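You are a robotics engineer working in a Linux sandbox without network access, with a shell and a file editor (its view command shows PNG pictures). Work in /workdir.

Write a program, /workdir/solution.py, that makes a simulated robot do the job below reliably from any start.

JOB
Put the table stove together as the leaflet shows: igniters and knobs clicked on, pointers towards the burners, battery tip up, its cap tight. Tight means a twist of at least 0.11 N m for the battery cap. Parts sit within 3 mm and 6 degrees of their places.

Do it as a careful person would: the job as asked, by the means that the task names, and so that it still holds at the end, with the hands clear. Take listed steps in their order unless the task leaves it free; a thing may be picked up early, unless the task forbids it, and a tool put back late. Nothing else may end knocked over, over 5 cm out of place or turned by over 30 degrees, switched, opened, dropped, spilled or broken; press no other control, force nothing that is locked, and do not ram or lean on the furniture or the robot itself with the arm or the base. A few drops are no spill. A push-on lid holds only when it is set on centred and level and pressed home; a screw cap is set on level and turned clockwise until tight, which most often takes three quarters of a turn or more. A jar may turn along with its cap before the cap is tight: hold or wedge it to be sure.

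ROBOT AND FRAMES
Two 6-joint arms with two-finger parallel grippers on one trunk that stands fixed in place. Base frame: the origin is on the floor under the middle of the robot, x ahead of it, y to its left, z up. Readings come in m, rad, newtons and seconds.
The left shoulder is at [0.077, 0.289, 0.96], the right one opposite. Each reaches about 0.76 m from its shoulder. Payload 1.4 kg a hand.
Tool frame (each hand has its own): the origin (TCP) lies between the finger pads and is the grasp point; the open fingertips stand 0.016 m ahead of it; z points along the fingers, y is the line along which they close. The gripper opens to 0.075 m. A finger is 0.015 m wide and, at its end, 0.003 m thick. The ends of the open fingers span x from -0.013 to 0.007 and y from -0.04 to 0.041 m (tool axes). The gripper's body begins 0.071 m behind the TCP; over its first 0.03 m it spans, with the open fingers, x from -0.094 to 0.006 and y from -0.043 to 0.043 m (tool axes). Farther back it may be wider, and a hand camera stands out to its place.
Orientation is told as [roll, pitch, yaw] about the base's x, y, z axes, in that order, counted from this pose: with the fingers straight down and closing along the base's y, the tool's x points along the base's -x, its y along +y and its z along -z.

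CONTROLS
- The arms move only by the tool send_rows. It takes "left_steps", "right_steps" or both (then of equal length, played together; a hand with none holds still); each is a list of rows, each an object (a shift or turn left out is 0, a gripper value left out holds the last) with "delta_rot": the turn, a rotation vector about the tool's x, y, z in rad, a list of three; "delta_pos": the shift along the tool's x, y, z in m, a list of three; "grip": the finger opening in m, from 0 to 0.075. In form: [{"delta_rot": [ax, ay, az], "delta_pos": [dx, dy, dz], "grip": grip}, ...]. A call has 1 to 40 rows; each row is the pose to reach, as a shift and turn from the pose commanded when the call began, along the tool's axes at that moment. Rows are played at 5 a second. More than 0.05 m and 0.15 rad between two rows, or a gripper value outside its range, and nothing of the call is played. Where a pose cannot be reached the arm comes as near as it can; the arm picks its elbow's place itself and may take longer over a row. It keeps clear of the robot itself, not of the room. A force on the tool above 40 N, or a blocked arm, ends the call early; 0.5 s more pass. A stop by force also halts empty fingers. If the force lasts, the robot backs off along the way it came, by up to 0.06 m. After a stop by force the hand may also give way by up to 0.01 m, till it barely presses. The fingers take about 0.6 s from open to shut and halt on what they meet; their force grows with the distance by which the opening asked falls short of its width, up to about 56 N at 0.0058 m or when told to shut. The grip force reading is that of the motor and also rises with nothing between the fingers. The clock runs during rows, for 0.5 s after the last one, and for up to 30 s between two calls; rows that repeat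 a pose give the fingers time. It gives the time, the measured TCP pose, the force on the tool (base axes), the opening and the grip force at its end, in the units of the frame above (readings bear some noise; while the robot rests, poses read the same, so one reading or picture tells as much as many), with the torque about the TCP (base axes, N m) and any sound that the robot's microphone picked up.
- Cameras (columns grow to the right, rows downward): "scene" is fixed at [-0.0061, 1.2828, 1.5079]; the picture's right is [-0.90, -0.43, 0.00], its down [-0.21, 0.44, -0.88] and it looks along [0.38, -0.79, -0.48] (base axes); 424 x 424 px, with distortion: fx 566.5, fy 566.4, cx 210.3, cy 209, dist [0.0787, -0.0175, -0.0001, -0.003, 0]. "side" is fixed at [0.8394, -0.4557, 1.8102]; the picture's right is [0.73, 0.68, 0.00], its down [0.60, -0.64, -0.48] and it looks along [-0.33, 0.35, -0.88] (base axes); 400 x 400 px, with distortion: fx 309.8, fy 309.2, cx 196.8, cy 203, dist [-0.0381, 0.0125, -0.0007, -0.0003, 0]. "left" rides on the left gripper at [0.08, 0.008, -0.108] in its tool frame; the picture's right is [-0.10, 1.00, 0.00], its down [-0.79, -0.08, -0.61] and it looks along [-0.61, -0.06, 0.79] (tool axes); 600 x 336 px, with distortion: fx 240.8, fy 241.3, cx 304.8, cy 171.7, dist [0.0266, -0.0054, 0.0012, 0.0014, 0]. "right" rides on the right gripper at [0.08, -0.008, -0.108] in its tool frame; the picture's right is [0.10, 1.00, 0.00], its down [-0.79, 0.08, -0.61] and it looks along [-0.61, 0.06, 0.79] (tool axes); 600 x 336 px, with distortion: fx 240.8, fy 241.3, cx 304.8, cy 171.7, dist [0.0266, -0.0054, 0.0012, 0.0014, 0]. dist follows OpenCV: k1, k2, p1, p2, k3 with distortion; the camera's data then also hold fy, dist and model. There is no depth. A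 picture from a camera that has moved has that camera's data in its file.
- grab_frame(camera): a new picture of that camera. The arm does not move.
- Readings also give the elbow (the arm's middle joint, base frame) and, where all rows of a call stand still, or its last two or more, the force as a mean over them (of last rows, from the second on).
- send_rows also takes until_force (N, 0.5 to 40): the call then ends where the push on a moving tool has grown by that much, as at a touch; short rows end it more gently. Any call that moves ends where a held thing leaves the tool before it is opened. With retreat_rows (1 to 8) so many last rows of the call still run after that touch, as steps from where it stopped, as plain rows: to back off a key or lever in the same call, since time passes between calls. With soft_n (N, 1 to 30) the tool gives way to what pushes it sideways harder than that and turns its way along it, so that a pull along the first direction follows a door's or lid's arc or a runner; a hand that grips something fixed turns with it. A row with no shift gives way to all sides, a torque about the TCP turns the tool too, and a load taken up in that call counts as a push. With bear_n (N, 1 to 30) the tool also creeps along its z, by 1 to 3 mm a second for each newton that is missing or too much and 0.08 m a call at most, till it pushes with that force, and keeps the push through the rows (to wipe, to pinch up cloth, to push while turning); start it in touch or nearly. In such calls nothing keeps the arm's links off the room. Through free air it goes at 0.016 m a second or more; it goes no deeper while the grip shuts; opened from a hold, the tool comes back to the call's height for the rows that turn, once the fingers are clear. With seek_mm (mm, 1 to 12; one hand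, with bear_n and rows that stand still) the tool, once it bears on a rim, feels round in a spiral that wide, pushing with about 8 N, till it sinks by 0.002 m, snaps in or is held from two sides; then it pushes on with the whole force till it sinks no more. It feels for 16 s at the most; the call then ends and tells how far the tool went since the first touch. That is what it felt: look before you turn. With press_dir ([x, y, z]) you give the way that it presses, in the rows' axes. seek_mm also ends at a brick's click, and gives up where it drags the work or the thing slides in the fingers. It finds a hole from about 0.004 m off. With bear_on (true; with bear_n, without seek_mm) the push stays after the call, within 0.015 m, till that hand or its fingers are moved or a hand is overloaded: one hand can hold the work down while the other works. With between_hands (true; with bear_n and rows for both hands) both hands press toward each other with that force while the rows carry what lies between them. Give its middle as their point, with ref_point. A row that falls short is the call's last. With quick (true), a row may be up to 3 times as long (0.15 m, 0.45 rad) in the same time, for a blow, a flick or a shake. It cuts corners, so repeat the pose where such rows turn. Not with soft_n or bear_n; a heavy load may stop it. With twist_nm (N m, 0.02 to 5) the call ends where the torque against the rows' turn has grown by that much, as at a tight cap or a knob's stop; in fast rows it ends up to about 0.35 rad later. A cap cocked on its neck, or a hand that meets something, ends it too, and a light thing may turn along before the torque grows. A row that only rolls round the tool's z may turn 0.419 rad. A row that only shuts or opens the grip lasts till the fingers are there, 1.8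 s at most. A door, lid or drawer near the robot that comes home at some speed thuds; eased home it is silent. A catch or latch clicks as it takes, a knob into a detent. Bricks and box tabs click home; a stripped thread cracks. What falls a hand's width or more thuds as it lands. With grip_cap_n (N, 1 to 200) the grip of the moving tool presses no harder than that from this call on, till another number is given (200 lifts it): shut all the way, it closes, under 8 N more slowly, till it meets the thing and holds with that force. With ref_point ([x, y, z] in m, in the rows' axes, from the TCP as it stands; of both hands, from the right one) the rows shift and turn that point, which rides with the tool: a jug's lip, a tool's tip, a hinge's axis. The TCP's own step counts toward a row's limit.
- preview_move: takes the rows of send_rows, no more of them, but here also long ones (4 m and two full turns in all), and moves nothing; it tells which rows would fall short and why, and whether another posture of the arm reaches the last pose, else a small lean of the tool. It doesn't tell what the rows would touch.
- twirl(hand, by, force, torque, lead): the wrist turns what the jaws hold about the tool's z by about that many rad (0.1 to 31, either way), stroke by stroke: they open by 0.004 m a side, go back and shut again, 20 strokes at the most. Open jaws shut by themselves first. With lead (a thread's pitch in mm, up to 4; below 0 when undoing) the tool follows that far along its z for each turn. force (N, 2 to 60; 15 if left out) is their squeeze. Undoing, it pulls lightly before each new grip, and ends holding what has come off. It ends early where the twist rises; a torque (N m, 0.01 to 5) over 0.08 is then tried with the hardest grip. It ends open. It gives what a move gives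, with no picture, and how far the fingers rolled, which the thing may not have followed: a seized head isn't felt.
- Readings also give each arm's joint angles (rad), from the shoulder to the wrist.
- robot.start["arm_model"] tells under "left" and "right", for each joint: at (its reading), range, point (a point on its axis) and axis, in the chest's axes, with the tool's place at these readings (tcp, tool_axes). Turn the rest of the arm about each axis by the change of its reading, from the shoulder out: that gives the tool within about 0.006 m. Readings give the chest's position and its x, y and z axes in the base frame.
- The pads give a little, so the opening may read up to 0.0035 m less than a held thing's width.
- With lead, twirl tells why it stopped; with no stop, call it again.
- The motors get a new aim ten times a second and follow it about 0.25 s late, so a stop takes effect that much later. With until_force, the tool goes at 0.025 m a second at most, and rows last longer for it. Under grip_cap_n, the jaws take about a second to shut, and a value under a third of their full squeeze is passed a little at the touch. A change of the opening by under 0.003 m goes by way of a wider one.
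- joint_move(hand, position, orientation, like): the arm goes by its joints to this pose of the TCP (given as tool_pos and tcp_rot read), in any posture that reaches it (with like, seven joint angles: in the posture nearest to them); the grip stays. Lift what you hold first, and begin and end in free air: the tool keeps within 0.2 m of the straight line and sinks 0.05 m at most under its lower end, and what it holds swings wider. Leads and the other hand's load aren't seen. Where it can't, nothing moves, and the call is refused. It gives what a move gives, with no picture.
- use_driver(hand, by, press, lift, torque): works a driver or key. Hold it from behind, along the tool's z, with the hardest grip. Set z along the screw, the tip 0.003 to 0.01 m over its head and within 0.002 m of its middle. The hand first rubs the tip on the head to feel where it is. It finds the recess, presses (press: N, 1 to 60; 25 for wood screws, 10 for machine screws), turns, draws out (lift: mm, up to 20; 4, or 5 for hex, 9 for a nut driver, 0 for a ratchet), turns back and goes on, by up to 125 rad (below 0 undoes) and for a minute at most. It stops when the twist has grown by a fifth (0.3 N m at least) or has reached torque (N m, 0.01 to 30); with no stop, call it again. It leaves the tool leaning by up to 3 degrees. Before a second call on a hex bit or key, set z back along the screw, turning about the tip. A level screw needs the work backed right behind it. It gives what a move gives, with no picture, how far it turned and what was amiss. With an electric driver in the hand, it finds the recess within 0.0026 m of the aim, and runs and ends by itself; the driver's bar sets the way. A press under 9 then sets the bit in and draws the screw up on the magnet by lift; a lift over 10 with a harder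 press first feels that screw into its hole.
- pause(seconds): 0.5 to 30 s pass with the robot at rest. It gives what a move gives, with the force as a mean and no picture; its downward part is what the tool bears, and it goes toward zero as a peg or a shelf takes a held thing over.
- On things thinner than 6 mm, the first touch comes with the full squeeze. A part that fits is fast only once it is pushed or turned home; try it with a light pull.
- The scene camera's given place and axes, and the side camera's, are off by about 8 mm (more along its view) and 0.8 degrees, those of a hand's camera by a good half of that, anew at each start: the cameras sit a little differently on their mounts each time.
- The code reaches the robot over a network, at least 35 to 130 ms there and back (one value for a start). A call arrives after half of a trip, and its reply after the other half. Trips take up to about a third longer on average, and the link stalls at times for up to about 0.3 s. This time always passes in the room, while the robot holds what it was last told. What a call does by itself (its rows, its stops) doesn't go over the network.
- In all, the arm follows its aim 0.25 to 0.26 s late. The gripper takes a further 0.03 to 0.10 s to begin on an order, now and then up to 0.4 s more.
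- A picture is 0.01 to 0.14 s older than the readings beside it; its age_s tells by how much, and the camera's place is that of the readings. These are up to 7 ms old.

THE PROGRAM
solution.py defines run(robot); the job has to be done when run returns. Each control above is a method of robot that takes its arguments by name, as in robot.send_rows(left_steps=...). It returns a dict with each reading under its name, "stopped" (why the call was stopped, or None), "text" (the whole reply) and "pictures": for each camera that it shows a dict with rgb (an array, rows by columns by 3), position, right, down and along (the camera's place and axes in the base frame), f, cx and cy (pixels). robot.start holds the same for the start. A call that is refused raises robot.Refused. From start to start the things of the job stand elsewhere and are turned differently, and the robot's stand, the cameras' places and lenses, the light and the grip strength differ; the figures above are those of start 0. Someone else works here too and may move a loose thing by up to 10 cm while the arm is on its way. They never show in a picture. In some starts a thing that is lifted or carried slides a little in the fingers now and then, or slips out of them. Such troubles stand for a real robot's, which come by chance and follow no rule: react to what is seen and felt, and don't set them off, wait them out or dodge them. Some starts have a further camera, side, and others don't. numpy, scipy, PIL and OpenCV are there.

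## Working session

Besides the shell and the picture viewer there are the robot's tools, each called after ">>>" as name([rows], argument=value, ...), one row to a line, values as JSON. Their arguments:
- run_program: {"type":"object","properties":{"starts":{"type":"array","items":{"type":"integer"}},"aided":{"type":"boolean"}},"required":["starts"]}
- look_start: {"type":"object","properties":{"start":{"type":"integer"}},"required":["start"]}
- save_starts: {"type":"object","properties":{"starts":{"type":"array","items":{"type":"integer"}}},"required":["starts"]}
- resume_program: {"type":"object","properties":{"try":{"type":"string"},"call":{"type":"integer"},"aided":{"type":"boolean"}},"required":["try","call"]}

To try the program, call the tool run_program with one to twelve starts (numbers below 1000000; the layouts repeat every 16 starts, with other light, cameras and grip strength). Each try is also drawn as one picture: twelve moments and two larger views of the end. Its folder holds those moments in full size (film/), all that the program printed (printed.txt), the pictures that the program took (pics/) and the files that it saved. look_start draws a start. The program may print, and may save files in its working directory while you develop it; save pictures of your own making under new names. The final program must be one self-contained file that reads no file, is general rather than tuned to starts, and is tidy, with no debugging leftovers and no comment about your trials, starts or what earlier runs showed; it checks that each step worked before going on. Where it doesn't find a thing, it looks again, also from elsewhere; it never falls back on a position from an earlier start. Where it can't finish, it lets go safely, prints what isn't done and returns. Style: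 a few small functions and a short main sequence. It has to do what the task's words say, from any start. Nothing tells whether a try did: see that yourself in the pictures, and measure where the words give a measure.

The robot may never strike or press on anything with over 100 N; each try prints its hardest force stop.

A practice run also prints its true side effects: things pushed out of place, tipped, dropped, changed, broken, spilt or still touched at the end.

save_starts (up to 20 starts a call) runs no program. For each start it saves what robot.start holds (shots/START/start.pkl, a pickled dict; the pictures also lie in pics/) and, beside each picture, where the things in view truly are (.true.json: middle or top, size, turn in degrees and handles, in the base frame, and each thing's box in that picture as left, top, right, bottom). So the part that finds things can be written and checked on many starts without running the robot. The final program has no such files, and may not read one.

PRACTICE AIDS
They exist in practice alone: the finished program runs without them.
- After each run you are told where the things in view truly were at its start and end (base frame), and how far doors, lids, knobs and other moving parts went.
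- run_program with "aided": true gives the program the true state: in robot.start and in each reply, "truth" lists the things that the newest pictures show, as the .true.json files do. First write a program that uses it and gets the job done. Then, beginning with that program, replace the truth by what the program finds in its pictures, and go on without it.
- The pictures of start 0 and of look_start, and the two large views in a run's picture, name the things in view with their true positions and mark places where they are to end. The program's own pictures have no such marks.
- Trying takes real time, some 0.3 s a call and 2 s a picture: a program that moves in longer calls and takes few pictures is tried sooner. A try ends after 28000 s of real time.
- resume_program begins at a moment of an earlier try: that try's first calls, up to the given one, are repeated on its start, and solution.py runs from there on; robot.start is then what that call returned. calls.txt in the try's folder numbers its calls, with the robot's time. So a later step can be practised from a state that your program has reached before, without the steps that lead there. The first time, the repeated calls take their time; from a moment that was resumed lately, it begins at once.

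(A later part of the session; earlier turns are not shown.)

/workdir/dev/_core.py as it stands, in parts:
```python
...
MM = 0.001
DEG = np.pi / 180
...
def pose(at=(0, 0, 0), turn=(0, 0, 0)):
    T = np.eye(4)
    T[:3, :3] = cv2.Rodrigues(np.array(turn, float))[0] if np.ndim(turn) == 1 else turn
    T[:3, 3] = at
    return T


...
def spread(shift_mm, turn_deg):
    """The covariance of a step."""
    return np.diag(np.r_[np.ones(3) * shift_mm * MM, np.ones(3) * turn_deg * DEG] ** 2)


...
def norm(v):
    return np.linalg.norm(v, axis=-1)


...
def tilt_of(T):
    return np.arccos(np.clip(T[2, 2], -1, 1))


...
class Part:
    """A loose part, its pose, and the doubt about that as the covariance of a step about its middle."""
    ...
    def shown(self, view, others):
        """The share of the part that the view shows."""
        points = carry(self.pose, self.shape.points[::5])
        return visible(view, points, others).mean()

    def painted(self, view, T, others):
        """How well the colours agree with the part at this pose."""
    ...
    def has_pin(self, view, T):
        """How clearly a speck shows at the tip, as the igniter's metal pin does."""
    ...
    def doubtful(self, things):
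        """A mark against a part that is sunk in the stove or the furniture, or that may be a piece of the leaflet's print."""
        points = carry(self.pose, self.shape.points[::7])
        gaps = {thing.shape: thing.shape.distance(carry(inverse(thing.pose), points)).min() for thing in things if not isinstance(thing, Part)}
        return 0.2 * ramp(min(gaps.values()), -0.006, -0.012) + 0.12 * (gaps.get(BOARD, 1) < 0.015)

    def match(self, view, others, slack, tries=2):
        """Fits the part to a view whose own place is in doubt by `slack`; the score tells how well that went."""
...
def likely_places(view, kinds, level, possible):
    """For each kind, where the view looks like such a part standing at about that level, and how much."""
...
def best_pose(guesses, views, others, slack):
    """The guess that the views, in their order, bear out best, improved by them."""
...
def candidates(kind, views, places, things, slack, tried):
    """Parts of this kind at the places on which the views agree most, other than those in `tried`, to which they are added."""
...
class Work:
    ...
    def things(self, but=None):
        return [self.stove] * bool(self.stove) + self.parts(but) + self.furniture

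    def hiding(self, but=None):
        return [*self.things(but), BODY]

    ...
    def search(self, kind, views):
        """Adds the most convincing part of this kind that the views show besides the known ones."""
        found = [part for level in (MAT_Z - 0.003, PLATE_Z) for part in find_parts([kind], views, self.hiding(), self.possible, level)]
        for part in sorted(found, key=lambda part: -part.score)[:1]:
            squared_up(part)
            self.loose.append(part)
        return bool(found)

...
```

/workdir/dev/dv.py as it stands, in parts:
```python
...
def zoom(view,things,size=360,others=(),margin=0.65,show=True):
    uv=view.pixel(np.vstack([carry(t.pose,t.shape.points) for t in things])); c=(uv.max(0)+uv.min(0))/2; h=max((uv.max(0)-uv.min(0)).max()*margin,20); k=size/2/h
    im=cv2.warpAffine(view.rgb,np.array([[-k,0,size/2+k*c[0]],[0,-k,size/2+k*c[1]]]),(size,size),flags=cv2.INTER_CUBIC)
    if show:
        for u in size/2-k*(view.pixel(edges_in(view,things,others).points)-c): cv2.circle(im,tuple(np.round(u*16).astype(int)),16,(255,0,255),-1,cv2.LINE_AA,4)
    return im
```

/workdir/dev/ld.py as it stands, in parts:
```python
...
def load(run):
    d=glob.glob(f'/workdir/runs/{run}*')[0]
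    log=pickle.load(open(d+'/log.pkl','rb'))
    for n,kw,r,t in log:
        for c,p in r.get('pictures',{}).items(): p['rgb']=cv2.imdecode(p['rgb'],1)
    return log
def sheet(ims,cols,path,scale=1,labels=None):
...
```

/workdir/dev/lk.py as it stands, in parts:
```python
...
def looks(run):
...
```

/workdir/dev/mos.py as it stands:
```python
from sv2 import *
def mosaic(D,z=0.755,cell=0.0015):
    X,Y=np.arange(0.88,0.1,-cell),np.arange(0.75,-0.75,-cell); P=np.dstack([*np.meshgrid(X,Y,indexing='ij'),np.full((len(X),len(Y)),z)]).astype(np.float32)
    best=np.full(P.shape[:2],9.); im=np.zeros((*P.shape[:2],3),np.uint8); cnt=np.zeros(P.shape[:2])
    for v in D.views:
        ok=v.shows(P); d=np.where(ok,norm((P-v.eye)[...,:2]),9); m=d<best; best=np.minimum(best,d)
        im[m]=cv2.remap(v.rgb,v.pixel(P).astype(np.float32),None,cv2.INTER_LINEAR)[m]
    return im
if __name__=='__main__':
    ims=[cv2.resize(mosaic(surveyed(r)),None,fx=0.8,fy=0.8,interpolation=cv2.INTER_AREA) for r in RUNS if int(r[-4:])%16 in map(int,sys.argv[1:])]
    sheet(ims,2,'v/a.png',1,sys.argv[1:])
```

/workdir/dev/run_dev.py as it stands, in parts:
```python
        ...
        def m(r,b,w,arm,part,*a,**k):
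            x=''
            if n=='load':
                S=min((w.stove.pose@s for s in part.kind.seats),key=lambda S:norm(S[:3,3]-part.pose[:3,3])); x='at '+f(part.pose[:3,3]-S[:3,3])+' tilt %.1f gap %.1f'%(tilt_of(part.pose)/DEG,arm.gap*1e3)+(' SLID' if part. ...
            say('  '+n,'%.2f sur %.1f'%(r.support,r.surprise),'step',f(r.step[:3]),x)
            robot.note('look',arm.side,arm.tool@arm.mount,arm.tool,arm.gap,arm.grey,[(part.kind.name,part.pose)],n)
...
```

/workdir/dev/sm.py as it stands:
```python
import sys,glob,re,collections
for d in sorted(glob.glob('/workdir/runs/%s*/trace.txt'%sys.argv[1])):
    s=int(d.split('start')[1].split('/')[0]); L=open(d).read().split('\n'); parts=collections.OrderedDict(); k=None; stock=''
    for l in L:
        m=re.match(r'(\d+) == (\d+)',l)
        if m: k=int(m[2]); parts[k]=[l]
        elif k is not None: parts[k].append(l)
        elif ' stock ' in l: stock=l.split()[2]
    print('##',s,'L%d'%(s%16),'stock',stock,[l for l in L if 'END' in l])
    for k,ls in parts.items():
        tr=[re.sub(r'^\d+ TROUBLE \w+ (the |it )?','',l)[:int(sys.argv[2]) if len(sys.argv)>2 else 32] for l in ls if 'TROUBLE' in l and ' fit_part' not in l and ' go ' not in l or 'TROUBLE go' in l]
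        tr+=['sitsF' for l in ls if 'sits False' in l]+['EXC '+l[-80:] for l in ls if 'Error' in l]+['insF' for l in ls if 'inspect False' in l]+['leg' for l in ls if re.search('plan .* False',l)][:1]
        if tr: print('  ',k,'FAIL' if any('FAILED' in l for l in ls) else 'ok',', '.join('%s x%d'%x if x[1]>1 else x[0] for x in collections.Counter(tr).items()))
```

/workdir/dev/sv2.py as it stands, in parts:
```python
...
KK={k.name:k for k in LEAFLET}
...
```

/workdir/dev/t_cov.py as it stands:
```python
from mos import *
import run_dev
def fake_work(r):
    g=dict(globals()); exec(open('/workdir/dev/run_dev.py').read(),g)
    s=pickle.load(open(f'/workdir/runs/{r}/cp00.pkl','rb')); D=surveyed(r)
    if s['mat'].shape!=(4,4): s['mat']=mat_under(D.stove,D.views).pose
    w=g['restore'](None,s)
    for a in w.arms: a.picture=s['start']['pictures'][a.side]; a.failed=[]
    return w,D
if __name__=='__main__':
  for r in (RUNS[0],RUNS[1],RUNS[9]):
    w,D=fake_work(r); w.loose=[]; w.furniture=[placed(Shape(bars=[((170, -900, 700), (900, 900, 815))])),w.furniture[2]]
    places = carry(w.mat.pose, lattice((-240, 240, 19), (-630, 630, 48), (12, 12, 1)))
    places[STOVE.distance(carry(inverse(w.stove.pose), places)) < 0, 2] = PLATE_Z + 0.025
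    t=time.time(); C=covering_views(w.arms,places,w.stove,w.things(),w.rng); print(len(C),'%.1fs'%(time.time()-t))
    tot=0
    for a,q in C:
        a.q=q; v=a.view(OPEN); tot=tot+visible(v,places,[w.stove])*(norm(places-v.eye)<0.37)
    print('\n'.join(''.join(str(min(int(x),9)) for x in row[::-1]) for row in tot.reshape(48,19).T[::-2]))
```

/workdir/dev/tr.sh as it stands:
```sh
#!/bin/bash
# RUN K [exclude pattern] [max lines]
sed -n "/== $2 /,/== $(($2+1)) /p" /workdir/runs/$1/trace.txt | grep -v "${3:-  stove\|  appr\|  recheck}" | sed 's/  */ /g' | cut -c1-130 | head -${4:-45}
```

>>> run_program(starts=[1056,1057,1058,1059,1060,1062,1063,1064,1066,1068,1069,1070])

```text
start 1056: the simulator could not run this start; take another

start 1057: the simulator could not run this start; take another

start 1058: the program ran to its end; ended at 2299 s after 855 calls; force stops 0; side effects: none; picture: runs/018_start1058/film.png
truly, at the start (base frame, m): table stove body middle [0.474, -0.02, 0.788], turned -90.0 degrees; large spill ring middle [0.553, 0.27, 0.756], turned -90.0 degrees; large burner base middle [0.428, 0.23, 0.761], turned -90.0 degrees; large flame ring middle [0.402, 0.329, 0.756], turned -177.0 degrees; large burner cap middle [0.406, 0.435, 0.757], turned -5.0 degrees; large pan support middle [0.538, 0.425, 0.778], turned -90.0 degrees; knob collar middle [0.288, 0.326, 0.754], turned 33.0 degrees; small spill ring middle [0.537, -0.314, 0.756], turned 167.0 degrees; small burner base middle [0.259, -0.23, 0.751], turned 159.0 degrees; small flame ring middle [0.318, -0.441, 0.756], turned -79.0 degrees; small burner cap middle [0.388, -0.534, 0.757], turned 63.0 degrees; small pan support middle [0.538, -0.465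, 0.778], turned -90.0 degrees; knob collar middle [0.342, -0.308, 0.754], turned 65.0 degrees; battery middle [0.306, 0.019, 0.775], turned -151.0 degrees; igniter middle [0.246, 0.056, 0.746], turned 91.0 degrees; control knob middle [0.29, 0.456, 0.761], turned 63.0 degrees
truly, at the end (base frame, m): table stove body middle [0.475, -0.02, 0.788], turned -90.0 degrees; large spill ring middle [0.496, 0.075, 0.811], turned -123.0 degrees; large burner base middle [0.497, 0.075, 0.819], turned -45.0 degrees; large flame ring middle [0.497, 0.075, 0.832], turned -148.0 degrees; large burner cap middle [0.498, 0.075, 0.839], turned -81.0 degrees; large pan support middle [0.496, 0.075, 0.833], turned 180.0 degrees; knob collar middle [0.389, 0.074, 0.809], turned 31.0 degrees; small spill ring middle [0.496, -0.116, 0.811], turned -168.0 degrees; small burner base middle [0.496, -0.115, 0.819], turned 113.0 degrees; small flame ring middle [0.496, -0.115, 0.832], turned -94.0 degrees; small burner cap middle [0.496, -0.115, 0.839], turned 107.0 degrees; small pan support middle [0.496, -0.116, 0.833], turned 19.0 degrees; knob collar middle [0.388, -0.115, 0.809], turned 78.0 degrees; battery middle [0.388, -0.02, 0.797], turned -161.0 degrees; igniter middle [0.466, -0.115, 0.83], turned -172.0 degrees; control knob middle [0.388, 0.075, 0.825], turned -91.0 degrees

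start 1059: the program ran to its end; ended at 2010 s after 758 calls; force stops 0; side effects: none; picture: runs/018_start1059/film.png
truly, at the start (base frame, m): table stove body middle [0.472, 0.023, 0.788], turned -90.0 degrees; large spill ring middle [0.55, 0.313, 0.756], turned -90.0 degrees; large burner base middle [0.257, 0.195, 0.755], turned -155.0 degrees; large flame ring middle [0.419, 0.367, 0.756], turned -90.0 degrees; large burner cap middle [0.348, 0.534, 0.757], turned 49.0 degrees; large pan support middle [0.534, 0.468, 0.778], turned -90.0 degrees; knob collar middle [0.413, 0.261, 0.754], turned 158.0 degrees; small spill ring middle [0.553, -0.267, 0.756], turned -90.0 degrees; small burner base middle [0.4, -0.236, 0.761], turned 107.0 degrees; small flame ring middle [0.357, -0.34, 0.756], turned -93.0 degrees; small burner cap middle [0.397, -0.453, 0.757], turned 32.0 degrees; small pan support middle [0.557, -0.421, 0.778], turned -6.0 degrees; knob collar middle [0.32, -0.457, 0.754], turned -29.0 degrees; battery middle [0.295, -0.368, 0.775], turned 39.0 degrees; igniter middle [0.327, -0.156, 0.762], turned -172.0 degrees; control knob middle [0.315, 0.458, 0.761], turned 167.0 degrees
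truly, at the end (base frame, m): table stove body middle [0.473, 0.023, 0.788], turned -90.0 degrees; large spill ring middle [0.494, 0.118, 0.811], turned -120.0 degrees; large burner base middle [0.493, 0.119, 0.819], turned 48.0 degrees; large flame ring middle [0.493, 0.119, 0.832], turned -76.0 degrees; large burner cap middle [0.493, 0.119, 0.839], turned 170.0 degrees; large pan support middle [0.495, 0.118, 0.833], turned -180.0 degrees; knob collar middle [0.386, 0.118, 0.809], turned 70.0 degrees; small spill ring middle [0.495, -0.072, 0.811], turned -76.0 degrees; small burner base middle [0.495, -0.072, 0.819], turned -176.0 degrees; small flame ring middle [0.495, -0.073, 0.832], turned 15.0 degrees; small burner cap middle [0.495, -0.072, 0.839], turned 124.0 degrees; small pan support middle [0.495, -0.072, 0.833], turned 90.0 degrees; knob collar middle [0.387, -0.073, 0.809], turned 47.0 degrees; battery middle [0.386, 0.023, 0.797], turned 40.0 degrees; igniter middle [0.464, -0.072, 0.83], turned -35.0 degrees; control knob middle [0.386, 0.117, 0.825], turned -89.0 degrees

start 1060: the program ran to its end; ended at 2633 s after 995 calls; force stops 0; side effects: none; picture: runs/018_start1060/film.png
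truly, at the start (base frame, m): table stove body middle [0.524, -0.07, 0.788], turned -90.0 degrees; large spill ring middle [0.603, 0.22, 0.756], turned -90.0 degrees; large burner base middle [0.466, 0.384, 0.761], turned 95.0 degrees; large flame ring middle [0.473, 0.275, 0.756], turned -90.0 degrees; large burner cap middle [0.351, 0.364, 0.757], turned 59.0 degrees; large pan support middle [0.588, 0.375, 0.778], turned -90.0 degrees; knob collar middle [0.315, 0.114, 0.752], turned -79.0 degrees; small spill ring middle [0.701, -0.382, 0.754], turned -86.0 degrees; small burner base middle [0.368, -0.239, 0.761], turned 8.0 degrees; small flame ring middle [0.357, -0.156, 0.756], turned 125.0 degrees; small burner cap middle [0.436, -0.563, 0.757], turned -143.0 degrees; small pan support middle [0.564, -0.579, 0.778], turned 78.0 degrees; knob collar middle [0.408, -0.363, 0.754], turned 20.0 degrees; battery middle [0.703, -0.244, 0.765], turned 34.0 degrees; igniter middle [0.406, 0.178, 0.762], turned 162.0 degrees; control knob middle [0.328, 0.177, 0.761], turned 120.0 degrees
truly, at the end (base frame, m): table stove body middle [0.524, -0.07, 0.788], turned -90.0 degrees; large spill ring middle [0.545, 0.026, 0.811], turned -123.0 degrees; large burner base middle [0.546, 0.025, 0.819], turned 93.0 degrees; large flame ring middle [0.546, 0.025, 0.832], turned 179.0 degrees; large burner cap middle [0.547, 0.025, 0.839], turned -47.0 degrees; large pan support middle [0.545, 0.026, 0.833], turned -180.0 degrees; knob collar middle [0.437, 0.025, 0.809], turned 174.0 degrees; small spill ring middle [0.546, -0.165, 0.811], turned -87.0 degrees; small burner base middle [0.545, -0.166, 0.819], turned 40.0 degrees; small flame ring middle [0.545, -0.165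, 0.832], turned 121.0 degrees; small burner cap middle [0.546, -0.165, 0.839], turned 110.0 degrees; small pan support middle [0.546, -0.165, 0.833], turned 180.0 degrees; knob collar middle [0.437, -0.166, 0.809], turned 33.0 degrees; battery middle [0.437, -0.07, 0.797], turned -13.0 degrees; igniter middle [0.406, 0.178, 0.762], turned 162.0 degrees; control knob middle [0.437, 0.025, 0.825], turned -91.0 degrees

start 1062: the program ran to its end; ended at 1943 s after 753 calls; force stops 0; side effects: none; picture: runs/018_start1062/film.png
truly, at the start (base frame, m): table stove body middle [0.474, 0.03, 0.788], turned -90.0 degrees; large spill ring middle [0.553, 0.32, 0.756], turned -90.0 degrees; large burner base middle [0.278, 0.2, 0.761], turned 100.0 degrees; large flame ring middle [0.279, 0.48, 0.756], turned -155.0 degrees; large burner cap middle [0.309, 0.305, 0.757], turned 96.0 degrees; large pan support middle [0.532, 0.507, 0.778], turned -62.0 degrees; knob collar middle [0.37, 0.554, 0.753], turned -25.0 degrees; small spill ring middle [0.608, -0.273, 0.756], turned 96.0 degrees; small burner base middle [0.297, -0.33, 0.761], turned -165.0 degrees; small flame ring middle [0.388, -0.361, 0.756], turned 121.0 degrees; small burner cap middle [0.315, -0.149, 0.757], turned 8.0 degrees; small pan support middle [0.515, -0.514, 0.775], turned -47.0 degrees; knob collar middle [0.262, -0.243, 0.751], turned -47.0 degrees; battery middle [0.256, -0.087, 0.765], turned -172.0 degrees; igniter middle [0.26, 0.093, 0.752], turned -62.0 degrees; control knob middle [0.354, 0.405, 0.761], turned 87.0 degrees
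truly, at the end (base frame, m): table stove body middle [0.475, 0.03, 0.788], turned -90.0 degrees; large spill ring middle [0.496, 0.125, 0.811], turned -119.0 degrees; large burner base middle [0.496, 0.125, 0.819], turned 130.0 degrees; large flame ring middle [0.496, 0.126, 0.832], turned 85.0 degrees; large burner cap middle [0.496, 0.126, 0.839], turned -25.0 degrees; large pan support middle [0.496, 0.125, 0.833], turned -90.0 degrees; knob collar middle [0.387, -0.065, 0.809], turned -116.0 degrees; small spill ring middle [0.495, -0.065, 0.811], turned 125.0 degrees; small burner base middle [0.495, -0.065, 0.819], turned -45.0 degrees; small flame ring middle [0.495, -0.066, 0.832], turned -134.0 degrees; small burner cap middle [0.494, -0.066, 0.839], turned 52.0 degrees; small pan support middle [0.495, -0.065, 0.833], turned 0.0 degrees; knob collar middle [0.387, 0.125, 0.809], turned 121.0 degrees; battery middle [0.388, 0.03, 0.797], turned -128.0 degrees; igniter middle [0.465, -0.065, 0.83], turned -139.0 degrees; control knob middle [0.388, 0.125, 0.825], turned -89.0 degrees

start 1063: the program ran to its end; ended at 1748 s after 726 calls; force stops 0; side effects: none; picture: runs/018_start1063/film.png
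truly, at the start (base frame, m): table stove body middle [0.524, -0.07, 0.788], turned -90.0 degrees; large spill ring middle [0.603, 0.22, 0.756], turned -90.0 degrees; large burner base middle [0.444, 0.273, 0.761], turned -108.0 degrees; large flame ring middle [0.353, 0.378, 0.756], turned 82.0 degrees; large burner cap middle [0.346, 0.289, 0.757], turned 42.0 degrees; large pan support middle [0.541, 0.478, 0.775], turned 2.0 degrees; knob collar middle [0.345, 0.116, 0.754], turned -172.0 degrees; small spill ring middle [0.631, -0.378, 0.756], turned -146.0 degrees; small burner base middle [0.33, -0.323, 0.761], turned 86.0 degrees; small flame ring middle [0.417, -0.492, 0.756], turned 27.0 degrees; small burner cap middle [0.428, -0.602, 0.752], turned 171.0 degrees; small pan support middle [0.554, -0.56, 0.778], turned -111.0 degrees; knob collar middle [0.401, -0.424, 0.754], turned 104.0 degrees; battery middle [0.353, -0.097, 0.775], turned 124.0 degrees; igniter middle [0.346, -0.056, 0.762], turned 81.0 degrees; control knob middle [0.404, 0.184, 0.761], turned -114.0 degrees
truly, at the end (base frame, m): table stove body middle [0.524, -0.07, 0.788], turned -90.0 degrees; large spill ring middle [0.546, 0.025, 0.811], turned -121.0 degrees; large burner base middle [0.546, 0.025, 0.819], turned 180.0 degrees; large flame ring middle [0.546, 0.025, 0.832], turned -18.0 degrees; large burner cap middle [0.547, 0.024, 0.839], turned -46.0 degrees; large pan support middle [0.546, 0.024, 0.833], turned -90.0 degrees; knob collar middle [0.438, 0.025, 0.809], turned 132.0 degrees; small spill ring middle [0.546, -0.165, 0.811], turned -116.0 degrees; small burner base middle [0.545, -0.165, 0.819], turned 27.0 degrees; small flame ring middle [0.546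, -0.165, 0.832], turned 14.0 degrees; small burner cap middle [0.546, -0.165, 0.839], turned -146.0 degrees; small pan support middle [0.547, -0.164, 0.833], turned 0.0 degrees; knob collar middle [0.437, -0.164, 0.809], turned 122.0 degrees; battery middle [0.438, -0.07, 0.797], turned 172.0 degrees; igniter middle [0.508, 0.025, 0.83], turned 126.0 degrees; control knob middle [0.437, 0.025, 0.825], turned -91.0 degrees

start 1064: the program ran to its end; ended at 1880 s after 759 calls; force stops 0; side effects: none; picture: runs/018_start1064/film.png
truly, at the start (base frame, m): table stove body middle [0.524, 0.03, 0.788], turned -90.0 degrees; large spill ring middle [0.68, 0.352, 0.756], turned -32.0 degrees; large burner base middle [0.441, 0.278, 0.761], turned -180.0 degrees; large flame ring middle [0.381, 0.431, 0.756], turned -6.0 degrees; large burner cap middle [0.371, 0.512, 0.757], turned 91.0 degrees; large pan support middle [0.561, 0.572, 0.776], turned 5.0 degrees; knob collar middle [0.305, 0.291, 0.75], turned 16.0 degrees; small spill ring middle [0.603, -0.26, 0.756], turned -90.0 degrees; small burner base middle [0.31, -0.295, 0.751], turned -80.0 degrees; small flame ring middle [0.313, -0.172, 0.753], turned 32.0 degrees; small burner cap middle [0.456, -0.459, 0.757], turned -91.0 degrees; small pan support middle [0.593, -0.517, 0.775], turned -16.0 degrees; knob collar middle [0.416, -0.313, 0.754], turned -109.0 degrees; battery middle [0.378, 0.037, 0.775], turned -20.0 degrees; igniter middle [0.304, -0.047, 0.752], turned -123.0 degrees; control knob middle [0.52, 0.438, 0.761], turned -111.0 degrees
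truly, at the end (base frame, m): table stove body middle [0.524, 0.03, 0.788], turned -90.0 degrees; large spill ring middle [0.546, 0.125, 0.811], turned -108.0 degrees; large burner base middle [0.545, 0.126, 0.819], turned -151.0 degrees; large flame ring middle [0.545, 0.126, 0.832], turned -8.0 degrees; large burner cap middle [0.546, 0.126, 0.839], turned 45.0 degrees; large pan support middle [0.547, 0.125, 0.833], turned -90.0 degrees; knob collar middle [0.437, 0.125, 0.809], turned 46.0 degrees; small spill ring middle [0.546, -0.064, 0.811], turned -63.0 degrees; small burner base middle [0.546, -0.065, 0.819], turned -67.0 degrees; small flame ring middle [0.546, -0.065, 0.832], turned 132.0 degrees; small burner cap middle [0.546, -0.065, 0.839], turned -78.0 degrees; small pan support middle [0.547, -0.064, 0.833], turned 90.0 degrees; knob collar middle [0.438, -0.065, 0.809], turned 20.0 degrees; battery middle [0.437, 0.03, 0.797], turned -68.0 degrees; igniter middle [0.515, -0.065, 0.83], turned -124.0 degrees; control knob middle [0.437, 0.125, 0.825], turned -89.0 degrees

start 1066: the simulator could not run this start; take another

start 1068: the program ran to its end; ended at 1684 s after 676 calls; force stops 0; side effects: none; picture: runs/018_start1068/film.png
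truly, at the start (base frame, m): table stove body middle [0.491, -0.115, 0.788], turned -98.0 degrees; large spill ring middle [0.646, 0.191, 0.755], turned -97.0 degrees; large burner base middle [0.289, 0.053, 0.761], turned 112.0 degrees; large flame ring middle [0.328, 0.289, 0.756], turned 76.0 degrees; large burner cap middle [0.398, 0.377, 0.757], turned -154.0 degrees; large pan support middle [0.532, 0.363, 0.778], turned 0.0 degrees; knob collar middle [0.317, 0.199, 0.754], turned -36.0 degrees; small spill ring middle [0.553, -0.41, 0.756], turned -90.0 degrees; small burner base middle [0.335, -0.62, 0.761], turned -86.0 degrees; small flame ring middle [0.408, -0.643, 0.755], turned 161.0 degrees; small burner cap middle [0.362, -0.539, 0.757], turned -107.0 degrees; small pan support middle [0.522, -0.583, 0.778], turned 1.0 degrees; knob collar middle [0.268, -0.515, 0.753], turned 108.0 degrees; battery middle [0.345, -0.373, 0.775], turned -11.0 degrees; igniter middle [0.495, 0.186, 0.762], turned 35.0 degrees; control knob middle [0.403, 0.303, 0.761], turned -21.0 degrees
truly, at the end (base frame, m): table stove body middle [0.491, -0.115, 0.788], turned -98.0 degrees; large spill ring middle [0.526, -0.024, 0.811], turned -75.0 degrees; large burner base middle [0.525, -0.024, 0.819], turned 74.0 degrees; large flame ring middle [0.526, -0.024, 0.832], turned 113.0 degrees; large burner cap middle [0.526, -0.025, 0.839], turned -147.0 degrees; large pan support middle [0.527, -0.025, 0.833], turned -98.0 degrees; knob collar middle [0.418, -0.01, 0.809], turned 15.0 degrees; small spill ring middle [0.499, -0.213, 0.811], turned -68.0 degrees; small burner base middle [0.499, -0.213, 0.819], turned -17.0 degrees; small flame ring middle [0.499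, -0.213, 0.832], turned -147.0 degrees; small burner cap middle [0.5, -0.213, 0.839], turned 112.0 degrees; small pan support middle [0.499, -0.214, 0.833], turned 82.0 degrees; knob collar middle [0.392, -0.198, 0.809], turned -138.0 degrees; battery middle [0.405, -0.104, 0.797], turned -4.0 degrees; igniter middle [0.488, -0.019, 0.83], turned 41.0 degrees; control knob middle [0.418, -0.01, 0.825], turned -98.0 degrees

start 1069: the simulator could not run this start; take another

start 1070: the program did not end by itself; ended at 133 s after 70 calls; force stops 0; side effects: none; picture: runs/018_start1070/film.png
truly, at the start (base frame, m): table stove body middle [0.574, -0.02, 0.788], turned -90.0 degrees; large spill ring middle [0.653, 0.27, 0.756], turned -90.0 degrees; large burner base middle [0.501, 0.237, 0.761], turned 44.0 degrees; large flame ring middle [0.433, 0.347, 0.756], turned 89.0 degrees; large burner cap middle [0.477, 0.469, 0.757], turned -2.0 degrees; large pan support middle [0.631, 0.518, 0.776], turned 152.0 degrees; knob collar middle [0.4, 0.149, 0.754], turned -144.0 degrees; small spill ring middle [0.75, -0.346, 0.754], turned 100.0 degrees; small burner base middle [0.415, -0.009, 0.761], turned -75.0 degrees; small flame ring middle [0.54, -0.305, 0.756], turned -179.0 degrees; small burner cap middle [0.495, -0.526, 0.757], turned -141.0 degrees; small pan support middle [0.637, -0.56, 0.776], turned 69.0 degrees; knob collar middle [0.416, -0.424, 0.754], turned 149.0 degrees; battery middle [0.477, -0.238, 0.775], turned -92.0 degrees; igniter middle [0.359, 0.229, 0.746], turned 85.0 degrees; control knob middle [0.424, 0.261, 0.761], turned 78.0 degrees
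truly, at the end (base frame, m): table stove body middle [0.574, -0.02, 0.788], turned -90.0 degrees; large spill ring middle [0.653, 0.27, 0.756], turned -90.0 degrees; large burner base middle [0.501, 0.237, 0.761], turned 44.0 degrees; large flame ring middle [0.433, 0.347, 0.756], turned 89.0 degrees; large burner cap middle [0.477, 0.469, 0.757], turned -2.0 degrees; large pan support middle [0.631, 0.518, 0.776], turned 152.0 degrees; knob collar middle [0.4, 0.149, 0.754], turned -144.0 degrees; small spill ring middle [0.75, -0.346, 0.754], turned 100.0 degrees; small burner base middle [0.415, -0.009, 0.761], turned -75.0 degrees; small flame ring middle [0.54, -0.305, 0.756], turned -179.0 degrees; small burner cap middle [0.495, -0.526, 0.757], turned -141.0 degrees; small pan support middle [0.637, -0.56, 0.776], turned 69.0 degrees; knob collar middle [0.416, -0.424, 0.754], turned 149.0 degrees; battery middle [0.477, -0.238, 0.775], turned -92.0 degrees; igniter middle [0.359, 0.229, 0.746], turned 85.0 degrees; control knob middle [0.424, 0.261, 0.761], turned 78.0 degrees
```

```bash
cd /workdir; python dev/sm.py 018; ls runs/018_start1070 runs/018_start1056; tail -3 runs/018_start1070/printed.txt; tail -3 runs/018_start1070/trace.txt; free -m; cat /sys/fs/cgroup/memory.events 2>/dev/null; cat /sys/fs/cgroup/memory.max /sys/fs/cgroup/memory.peak 2>/dev/null; df -h /workdir | tail -1
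```

```text
## 1056 L0 stock  []
## 1057 L1 stock  []
## 1058 L2 stock 18 ['855 END cpu 391']
   3 ok insF x2, leg
## 1059 L3 stock 18 ['758 END cpu 218']
## 1060 L4 stock 18 ['995 END cpu 441']
   3 FAIL no grasp brings it to its place, was not found, insF x5
   15 ok sitsF
   16 ok leg
## 1062 L6 stock 18 ['753 END cpu 193']
## 1063 L7 stock 18 ['726 END cpu 191']
   3 ok has been moved x2
## 1064 L8 stock 18 ['759 END cpu 191']
   13 ok sitsF
## 1066 L10 stock  []
## 1068 L12 stock 18 ['676 END cpu 172']
## 1069 L13 stock  []
## 1070 L14 stock  []
runs/018_start1056:
pics
printed.txt
solution.py
trace.txt

runs/018_start1070:
calls.txt
film
film.png
pics
printed.txt
solution.py
trace.txt
66   stove 0.78 len 1278 sur 1.3 step 0.4 -0.3 0.6
68   stove 0.81 len 989 sur 1.4 step 0.5 0.2 0.5
70   stove 0.82 len 979 sur 2.2 step 0.8 -0.8 0.7
               total        used        free      shared  buff/cache   available
Mem:            3984         317        3732          13         117        3666
Swap:              0           0           0
/dev/vda        252G  6.5G   75G   8% /
```

```bash
cd /workdir; dmesg 2>/dev/null | grep -i "killed process\|out of memory" | tail -8 | cut -c1-200; for s in 1056 1057 1066 1069 1070; do echo $s $(tail -1 runs/018_start$s/trace.txt) $(cat runs/018_start$s/printed.txt | tail -2); done; dev/tr.sh 018_start1060 3 "" 30 | cut -c1-110; grep stock runs/018_start1060/trace.txt; dev/tr.sh 018_start1060 2 "" 6; dev/tr.sh 018_start1060 15 | cut -c1-100; dev/tr.sh 018_start1058 3 "  stove\|  appr\|  recheck\|load" | cut -c1-100;  dev/tr.sh 018_start1064 13 "  stove\|  appr\|  recheck" | cut -c1-100 | head -14
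```

```text
1056 70 stove 0.78 len 844 sur 2.1 step -0.9 0.5 -0.5
1057 70 stove 0.79 len 1405 sur 1.8 step 0.9 0.9 0.2
1066 72 stove 0.76 len 705 sur 2.0 step 0.3 -0.7 0.3
1069 76 stove 0.76 len 1379 sur 1.4 step 0.3 -0.5 -0.2
1070 70 stove 0.82 len 979 sur 2.2 step 0.8 -0.8 0.7
158 == 3 igniter cpu 101
158 plan right 3.3 True
163 inspect False 0.52 moved 0.0 0.0 0.0 at 414.8 172.7 749.5 tilt 0
170 search 3 True 0.21 615.7 53.0 810.9
170 plan right 33.3 True
175 inspect False 0.21 moved 0.0 0.0 0.0 at 615.8 65.5 811.0 tilt 90
182 search 3 True 0.23 515.1 -6.1 813.1
182 plan right 19.0 True
187 inspect False 0.23 moved 0.0 0.0 0.0 at 515.1 -6.1 800.6 tilt 0
237 search 24 True 0.29 670.9 430.6 751.1
237 TROUBLE plan no grasp brings it to its place
241 inspect False 0.29 moved 0.0 0.0 0.0 at 658.4 431.1 751.3 tilt 91
290 search 24 False False
340 search 24 True 0.53 414.5 171.8 762.5
340 plan right 3.3 True
344 inspect False 0.53 moved 0.0 0.0 0.0 at 414.5 171.8 750.0 tilt 0
344 TROUBLE find it was not found
344 TROUBLE fit_part it was not found
344 FAILED 3 it was not found
344 == 4 large burner base cpu 330
70 stock 18 ssupp:0.80 lcap:0.79 lsupp:0.78 lring:0.77 kcoll:0.75 sring:0.73 kknob:0.71 kknob:0.67 bcap:0.65 scap:0.65 lbase:0.63 lring:0.60 kcoll:0.60 sbase:0.56 iigni:0.52 iigni:0.48 sring:0.44 bbatt:0.31 mat 503.1 -77.6
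130 == 2 igniter cpu 94
130 plan left 2.3 True
135 inspect True 0.65 moved -0.5 -1.0 0.3 at 455.1 162.8 749.8 tilt 0
135 plan left 2.3 True
142 picked left z 750.2 pitch -20 gap 10.7
144 load 0.89 sur 0.3 step 0.0 -0.1 0.1 at 0.3 -0.5 43.9 tilt 1.2 gap 10.7
749 == 15 knob cpu 387
749 plan right 0.8 True
754 inspect True 0.46 moved -0.4 -1.3 -1.2 at 338.5 -517.7 748.5 tilt 0
754 plan right 1.1 True
763 picked right z 748.5 pitch -5 gap 32.0
765 load 0.38 sur 1.9 step 1.1 -0.1 0.1 at -0.1 1.8 35.1 tilt 3.1 gap 32.0 yaw 1.0
767 load 0.37 sur 1.7 step 1.2 -0.4 0.2 at -2.3 -1.4 20.4 tilt 1.1 gap 32.0 yaw 0.2
772 load 0.40 sur 1.6 step 1.3 -0.2 0.6 at 0.8 0.1 14.4 tilt 0.9 gap 32.0 yaw 0.1
775 send {'bear_n': 3} t2045 F 0.8 0.7 5.9 Mz -0.08 []
776 load 0.29 sur 1.7 step 0.6 -0.3 0.3 at -1.7 0.4 8.7 tilt 1.9 gap 32.0 yaw -0.3
778 send {'bear_n': 8, 'seek_mm': 5} t2060 F -0.2 0.1 3.1 Mz -0.04 stopped in row 8 (right hand): it
779 load 0.53 sur 0.3 step 0.1 0.1 -0.1 at 2.2 -0.4 -0.8 tilt 4.9 gap 32.0 yaw -1.3
780 push -0.0 -0.0 -8.0 F -0.5 0.7 6.3 moved 0.6 -1.6 -0.1 
781 push -0.0 -0.0 -13.0 F 0.7 0.7 10.5 moved 0.4 -2.0 -0.8 
782 push -0.0 -0.0 -19.0 F -1.4 -0.1 15.3 moved -0.2 -1.2 -1.6 
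783 push -0.0 -0.0 -25.0 F 1.1 1.1 20.3 moved -0.6 -1.2 -2.5 
786 sits False
786 plan right 1.3 True
790 inspect True 0.43 moved -0.8 1.0 0.1 at 437.7 -173.3 813.3 tilt 0
790 plan right 0.9 True
799 picked right z 813.2 pitch -5 gap 32.4
801 load 0.48 sur 0.7 step -0.3 0.4 -0.2 at -2.5 -1.1 34.3 tilt 0.7 gap 32.4 yaw -0.4
803 load 0.44 sur 0.7 step -0.3 0.3 -0.2 at -0.8 -1.4 26.7 tilt 0.3 gap 32.4 yaw 0.3
805 load 0.46 sur 0.7 step -0.2 0.3 -0.2 at 0.8 0.3 15.7 tilt 0.4 gap 32.4 yaw 0.0
808 send {'bear_n': 3} t2117 F -1.5 0.9 7.2 Mz 0.00 snap []
809 load 0.54 sur 0.7 step -0.2 0.3 -0.2 at -0.3 1.3 -2.4 tilt 0.4 gap 32.4 UNSURE yaw -0.1
812 sits True
812 == 16 battery cpu 398
170 == 3 igniter cpu 96
170 plan right 25.1 False
175 inspect True 0.43 moved 1.8 1.6 -1.5 at 258.3 53.0 746.6 tilt 89
175 plan left 28.1 False
189 picked left z 746.5 pitch 100 gap 11.0
199 plan right 9.3 True
204 inspect False 0.43 moved 0.0 0.0 0.0 at 409.5 129.3 810.6 tilt 90
211 search 3 False False
260 search 24 True 0.20 462.0 -163.0 818.2
260 plan right 8.4 True
264 inspect False 0.20 moved 0.0 0.0 0.0 at 471.2 -161.8 809.8 tilt 48
314 search 24 True 0.29 394.3 128.1 811.3
314 plan left 12.0 True
319 inspect True 0.41 moved 2.2 1.1 -0.8 at 409.1 129.4 810.4 tilt 90
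319 plan right 9.3 True
339 picked right z 810.4 pitch 15 gap 10.6
349 send {'bear_n': 3} t1029 F 0.4 2.1 6.9 Mz -0.04 snap []
353 sits True
353 == 4 large burner base cpu 299
502 == 13 knob collar cpu 150
502 plan right 3.7 True
507 inspect True 0.72 moved 0.9 -0.6 0.8 at 406.6 -319.7 751.1 tilt 0
507 plan right 3.2 True
518 picked right z 750.7 pitch -10 gap 42.3
520 load 0.68 sur 0.8 step 0.5 0.3 0.2 at 0.9 0.2 28.6 tilt 0.8 gap 42.3
522 load 0.65 sur 0.9 step 0.4 0.2 0.3 at 1.6 -0.8 19.7 tilt 0.5 gap 42.3
524 load 0.60 sur 0.6 step 0.4 0.3 0.3 at 0.8 -0.3 8.2 tilt 0.8 gap 42.3
527 send {'bear_n': 3} t1311 F 3.6 2.5 6.3 Mz -0.08 []
528 load 0.56 sur 0.5 step 0.4 0.3 0.1 at -2.2 -3.1 3.5 tilt 1.3 gap 42.3
535 sits False 0.74 -3.1 -3.4 0.3 tilt 0.5 yaw 0.0
535 plan left 2.8 True
540 inspect True 0.72 moved -0.8 -0.1 -1.0 at 429.2 -73.3 807.5 tilt 7
540 plan left 3.6 True
```

```bash
cd /workdir; cat dev/sv2.py | head -30; cat > dev/t_ins.py <<'E'
"""replays an inspect: RUN:call ..."""
from t_cov import *
import re
ims=[];lab=[]
for spec in sys.argv[1:]:
    r,k=spec.split(':'); k=int(k); r=glob.glob(f'/workdir/runs/{r[:3]}_start{r[4:]}')[0].split('/')[-1]; A=looks(r); ks=[j for j in A if j<=k and A[j].meta][-2:]; V=[A[j].view for j in ks]
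    txt=open(f'/workdir/runs/{r}/trace.txt').read(); step=[m for m in re.findall(r'(?m)^(\d+) == (\d+) (.*) cpu',txt) if int(m[0])<k][-1]; kind=KK[step[2]]
    p=np.array(re.search(r'(?m)^%d +inspect .* at (\S+) (\S+) (\S+)'%k,txt).groups(),float)*MM
    g=dict(globals()); exec(open('/workdir/dev/run_dev.py').read(),g); w=g['restore'](None,pickle.load(open(f'/workdir/runs/{r}/cp%02d.pkl'%int(step[1]),'rb')))
    w.loose=[Part(KK[n],T,spread(2,3)) for n,T in A[ks[0]].things[1+len(w.fitted):] if n!='stove']; part=min([q for q in w.loose if q.kind is kind],key=lambda q:norm(q.pose[:3,3]-p)); th=w.hiding(part)
    known=best_pose([Part(kind,part.pose,part.cov+spread(4,3))],V,th,spread(1,.3)); C=[known,*candidates(kind,V,[likely_places(v,[kind],part.pose[2,3]-.003,w.possible) for v in V],th,spread(1,.3),[])]
    for c in C[:3]:
        print(spec,'%.2f'%c.score,np.round(c.scores,2),(c.pose[:3,3]*1e3).round(1),'%.0f'%(tilt_of(c.pose)/DEG),'doubt %.2f'%c.doubtful(th),[('%.2f'%c.match(v,th,spread(1,.3)).support,'%.2f'%c.painted(v,c.pose,th),'%.2f'%c.has_pin(v,c.pose),'%.2f'%c.shown(v,th)) for v in V])
    for v in V:
        ims.append(zoom(v,[known],200,margin=1.5)); lab.append(k)
sheet(ims,8,'v/a.png',1,lab)
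E
python dev/t_ins.py 018_1060:163 018_1060:344 018_1058:204 018_1058:319
```

```text
"""survey views of a full run, with truth"""
from lk import *
KK={k.name:k for k in LEAFLET}
def truth(n):
    T={}
    for f in sorted(glob.glob(f'/workdir/shots/{n%16}/pics/*.true.json')):
        for t in json.load(open(f))['things']: T[(t['name'],*np.round(t['centre'],3))]=t
    return list(T.values())
def surveyed(run):
    f=f'/workdir/dev/cache/{run}.pkl'
    if not os.path.exists(f):
        os.makedirs('/workdir/dev/cache',exist_ok=True)
        A=looks(run); cp=pickle.load(open(sorted(glob.glob(f'/workdir/runs/{run}/cp*.pkl'))[0],'rb'))
        pickle.dump(([(k,v.lens,v.camera,v.grey,v.tool,v.gap,v.side) for k,L in A.items() if k<=cp['calls'] and L.meta for v in [L.view]],cp['stove'],cp['mat'],cp['loose']),open(f,'wb'))
    R,S,mat,loose=pickle.load(open(f,'rb')); V=[]
    for k,pic,cam,grey,tool,gap,side in R:
        v=View(pic,cam,grey); mask_hand(v,tool,gap); v.side,v.k=side,k; V.append(v)
    n=int(run.split('start')[1]); tr=truth(n); b=[t for t in tr if t['name']=='table stove body'][0]
    true=pose([*b['centre'][:2],PLATE_Z],UP*(b['yaw']+90)*DEG)@pose([-0.009,0,0]); M=S@inverse(true)
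    for t in tr: t['p']=carry(M,t['centre']); t['name']={'control knob':'knob'}.get(t['name'],t['name'])
    return SimpleNamespace(views=V,stove=Th(STOVE,S),mat=mat,truth=[t for t in tr if t is not b],loose=loose,M=M)
def patch(v,p,half=0.03,size=130):
    c=v.pixel(p); h=half*v.lens['f']/((p-v.eye)@v.camera[:3,2]); k=size/2/h
    return cv2.warpAffine(v.rgb,np.array([[-k,0,size/2+k*c[0]],[0,-k,size/2+k*c[1]]]),(size,size),flags=cv2.INTER_CUBIC)
def showing(D,p,n=4): return sorted([v for v in D.views if visible(v,p[None],[D.stove])[0]],key=lambda v:norm(v.eye-p))[:n]
RUNS=[os.path.basename(os.path.dirname(f)) for f in sorted(glob.glob('/workdir/runs/*/cp00.pkl')) if f.split('/')[-2]>='014']
SECOND={0:(.515,-.229),1:(.539,-.17),2:(.275,.176),4:(.455,.162),6:(.266,.061),7:(.361,-.262),8:(.375,.34),13:(.254,-.164),10:(.2,.05),5:(.385,-.09),3:(.325,-.36)}
def igniters(D,r):
    L=int(r[-4:])%16
    return [t['p'] for t in D.truth if 'igniter' in t['name']]+([np.array([*SECOND[L],.761])] if L in SECOND else [])
018_1060:163 0.05 [0.1  0.02] [414.8 172.7 749.5] 0 doubt 0.00 [('0.25', '0.25', '1.00', '1.00'), ('0.42', '0.27', '1.00', '1.00')]
018_1060:163 0.15 [0.33] [353.  313.3 752.5] 88 doubt 0.00 [('0.33', '0.58', '0.83', '1.00'), ('0.00', '0.00', '0.07', '0.14')]
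018_1060:163 0.01 [0.09] [445.7 136.  753.1] 46 doubt 0.00 [('0.18', '0.62', '0.00', '1.00'), ('0.00', '0.00', '0.00', '0.00')]
018_1060:344 0.05 [0.1  0.01] [414.5 171.8 750. ] 0 doubt 0.00 [('0.30', '0.15', '1.00', '1.00'), ('0.34', '0.21', '1.00', '1.00')]
018_1060:344 0.10 [0.24] [353.9 317.4 753. ] 90 doubt 0.00 [('0.22', '0.63', '0.00', '1.00'), ('0.15', '0.00', '0.13', '0.29')]
018_1060:344 0.05 [0.21 0.  ] [342.3 226.7 753. ] 90 doubt 0.00 [('0.16', '0.42', '1.00', '0.71'), ('0.00', '0.65', '0.02', '0.07')]
018_1058:204 0.07 [0.05 0.2 ] [409.5 129.3 810.6] 90 doubt 0.00 [('0.32', '0.48', '1.00', '1.00'), ('0.55', '0.23', '1.00', '1.00')]
018_1058:204 0.04 [0.06] [535.6  73.3 807.6] 0 doubt 0.00 [('0.09', '0.66', '0.18', '0.71'), ('0.00', '0.00', '0.00', '0.00')]
018_1058:204 0.13 [0.19 0.2 ] [417.  162.2 813.6] 90 doubt 0.00 [('0.42', '0.66', '1.00', '1.00'), ('0.25', '0.52', '0.00', '1.00')]
018_1058:319 0.18 [0.22 0.29] [406.7 122.6 812. ] 92 doubt 0.00 [('0.23', '0.70', '0.90', '1.00'), ('0.30', '0.54', '0.87', '1.00')]
018_1058:319 0.44 [0.6 0.5] [408.8 129.6 810.6] 89 doubt 0.00 [('0.52', '0.71', '1.00', '1.00'), ('0.50', '0.55', '1.00', '1.00')]
018_1058:319 0.13 [0.18 0.21] [478.  106.4 814.7] 90 doubt 0.00 [('0.24', '0.57', '0.00', '0.57'), ('0.17', '0.70', '0.73', '0.57')]
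```

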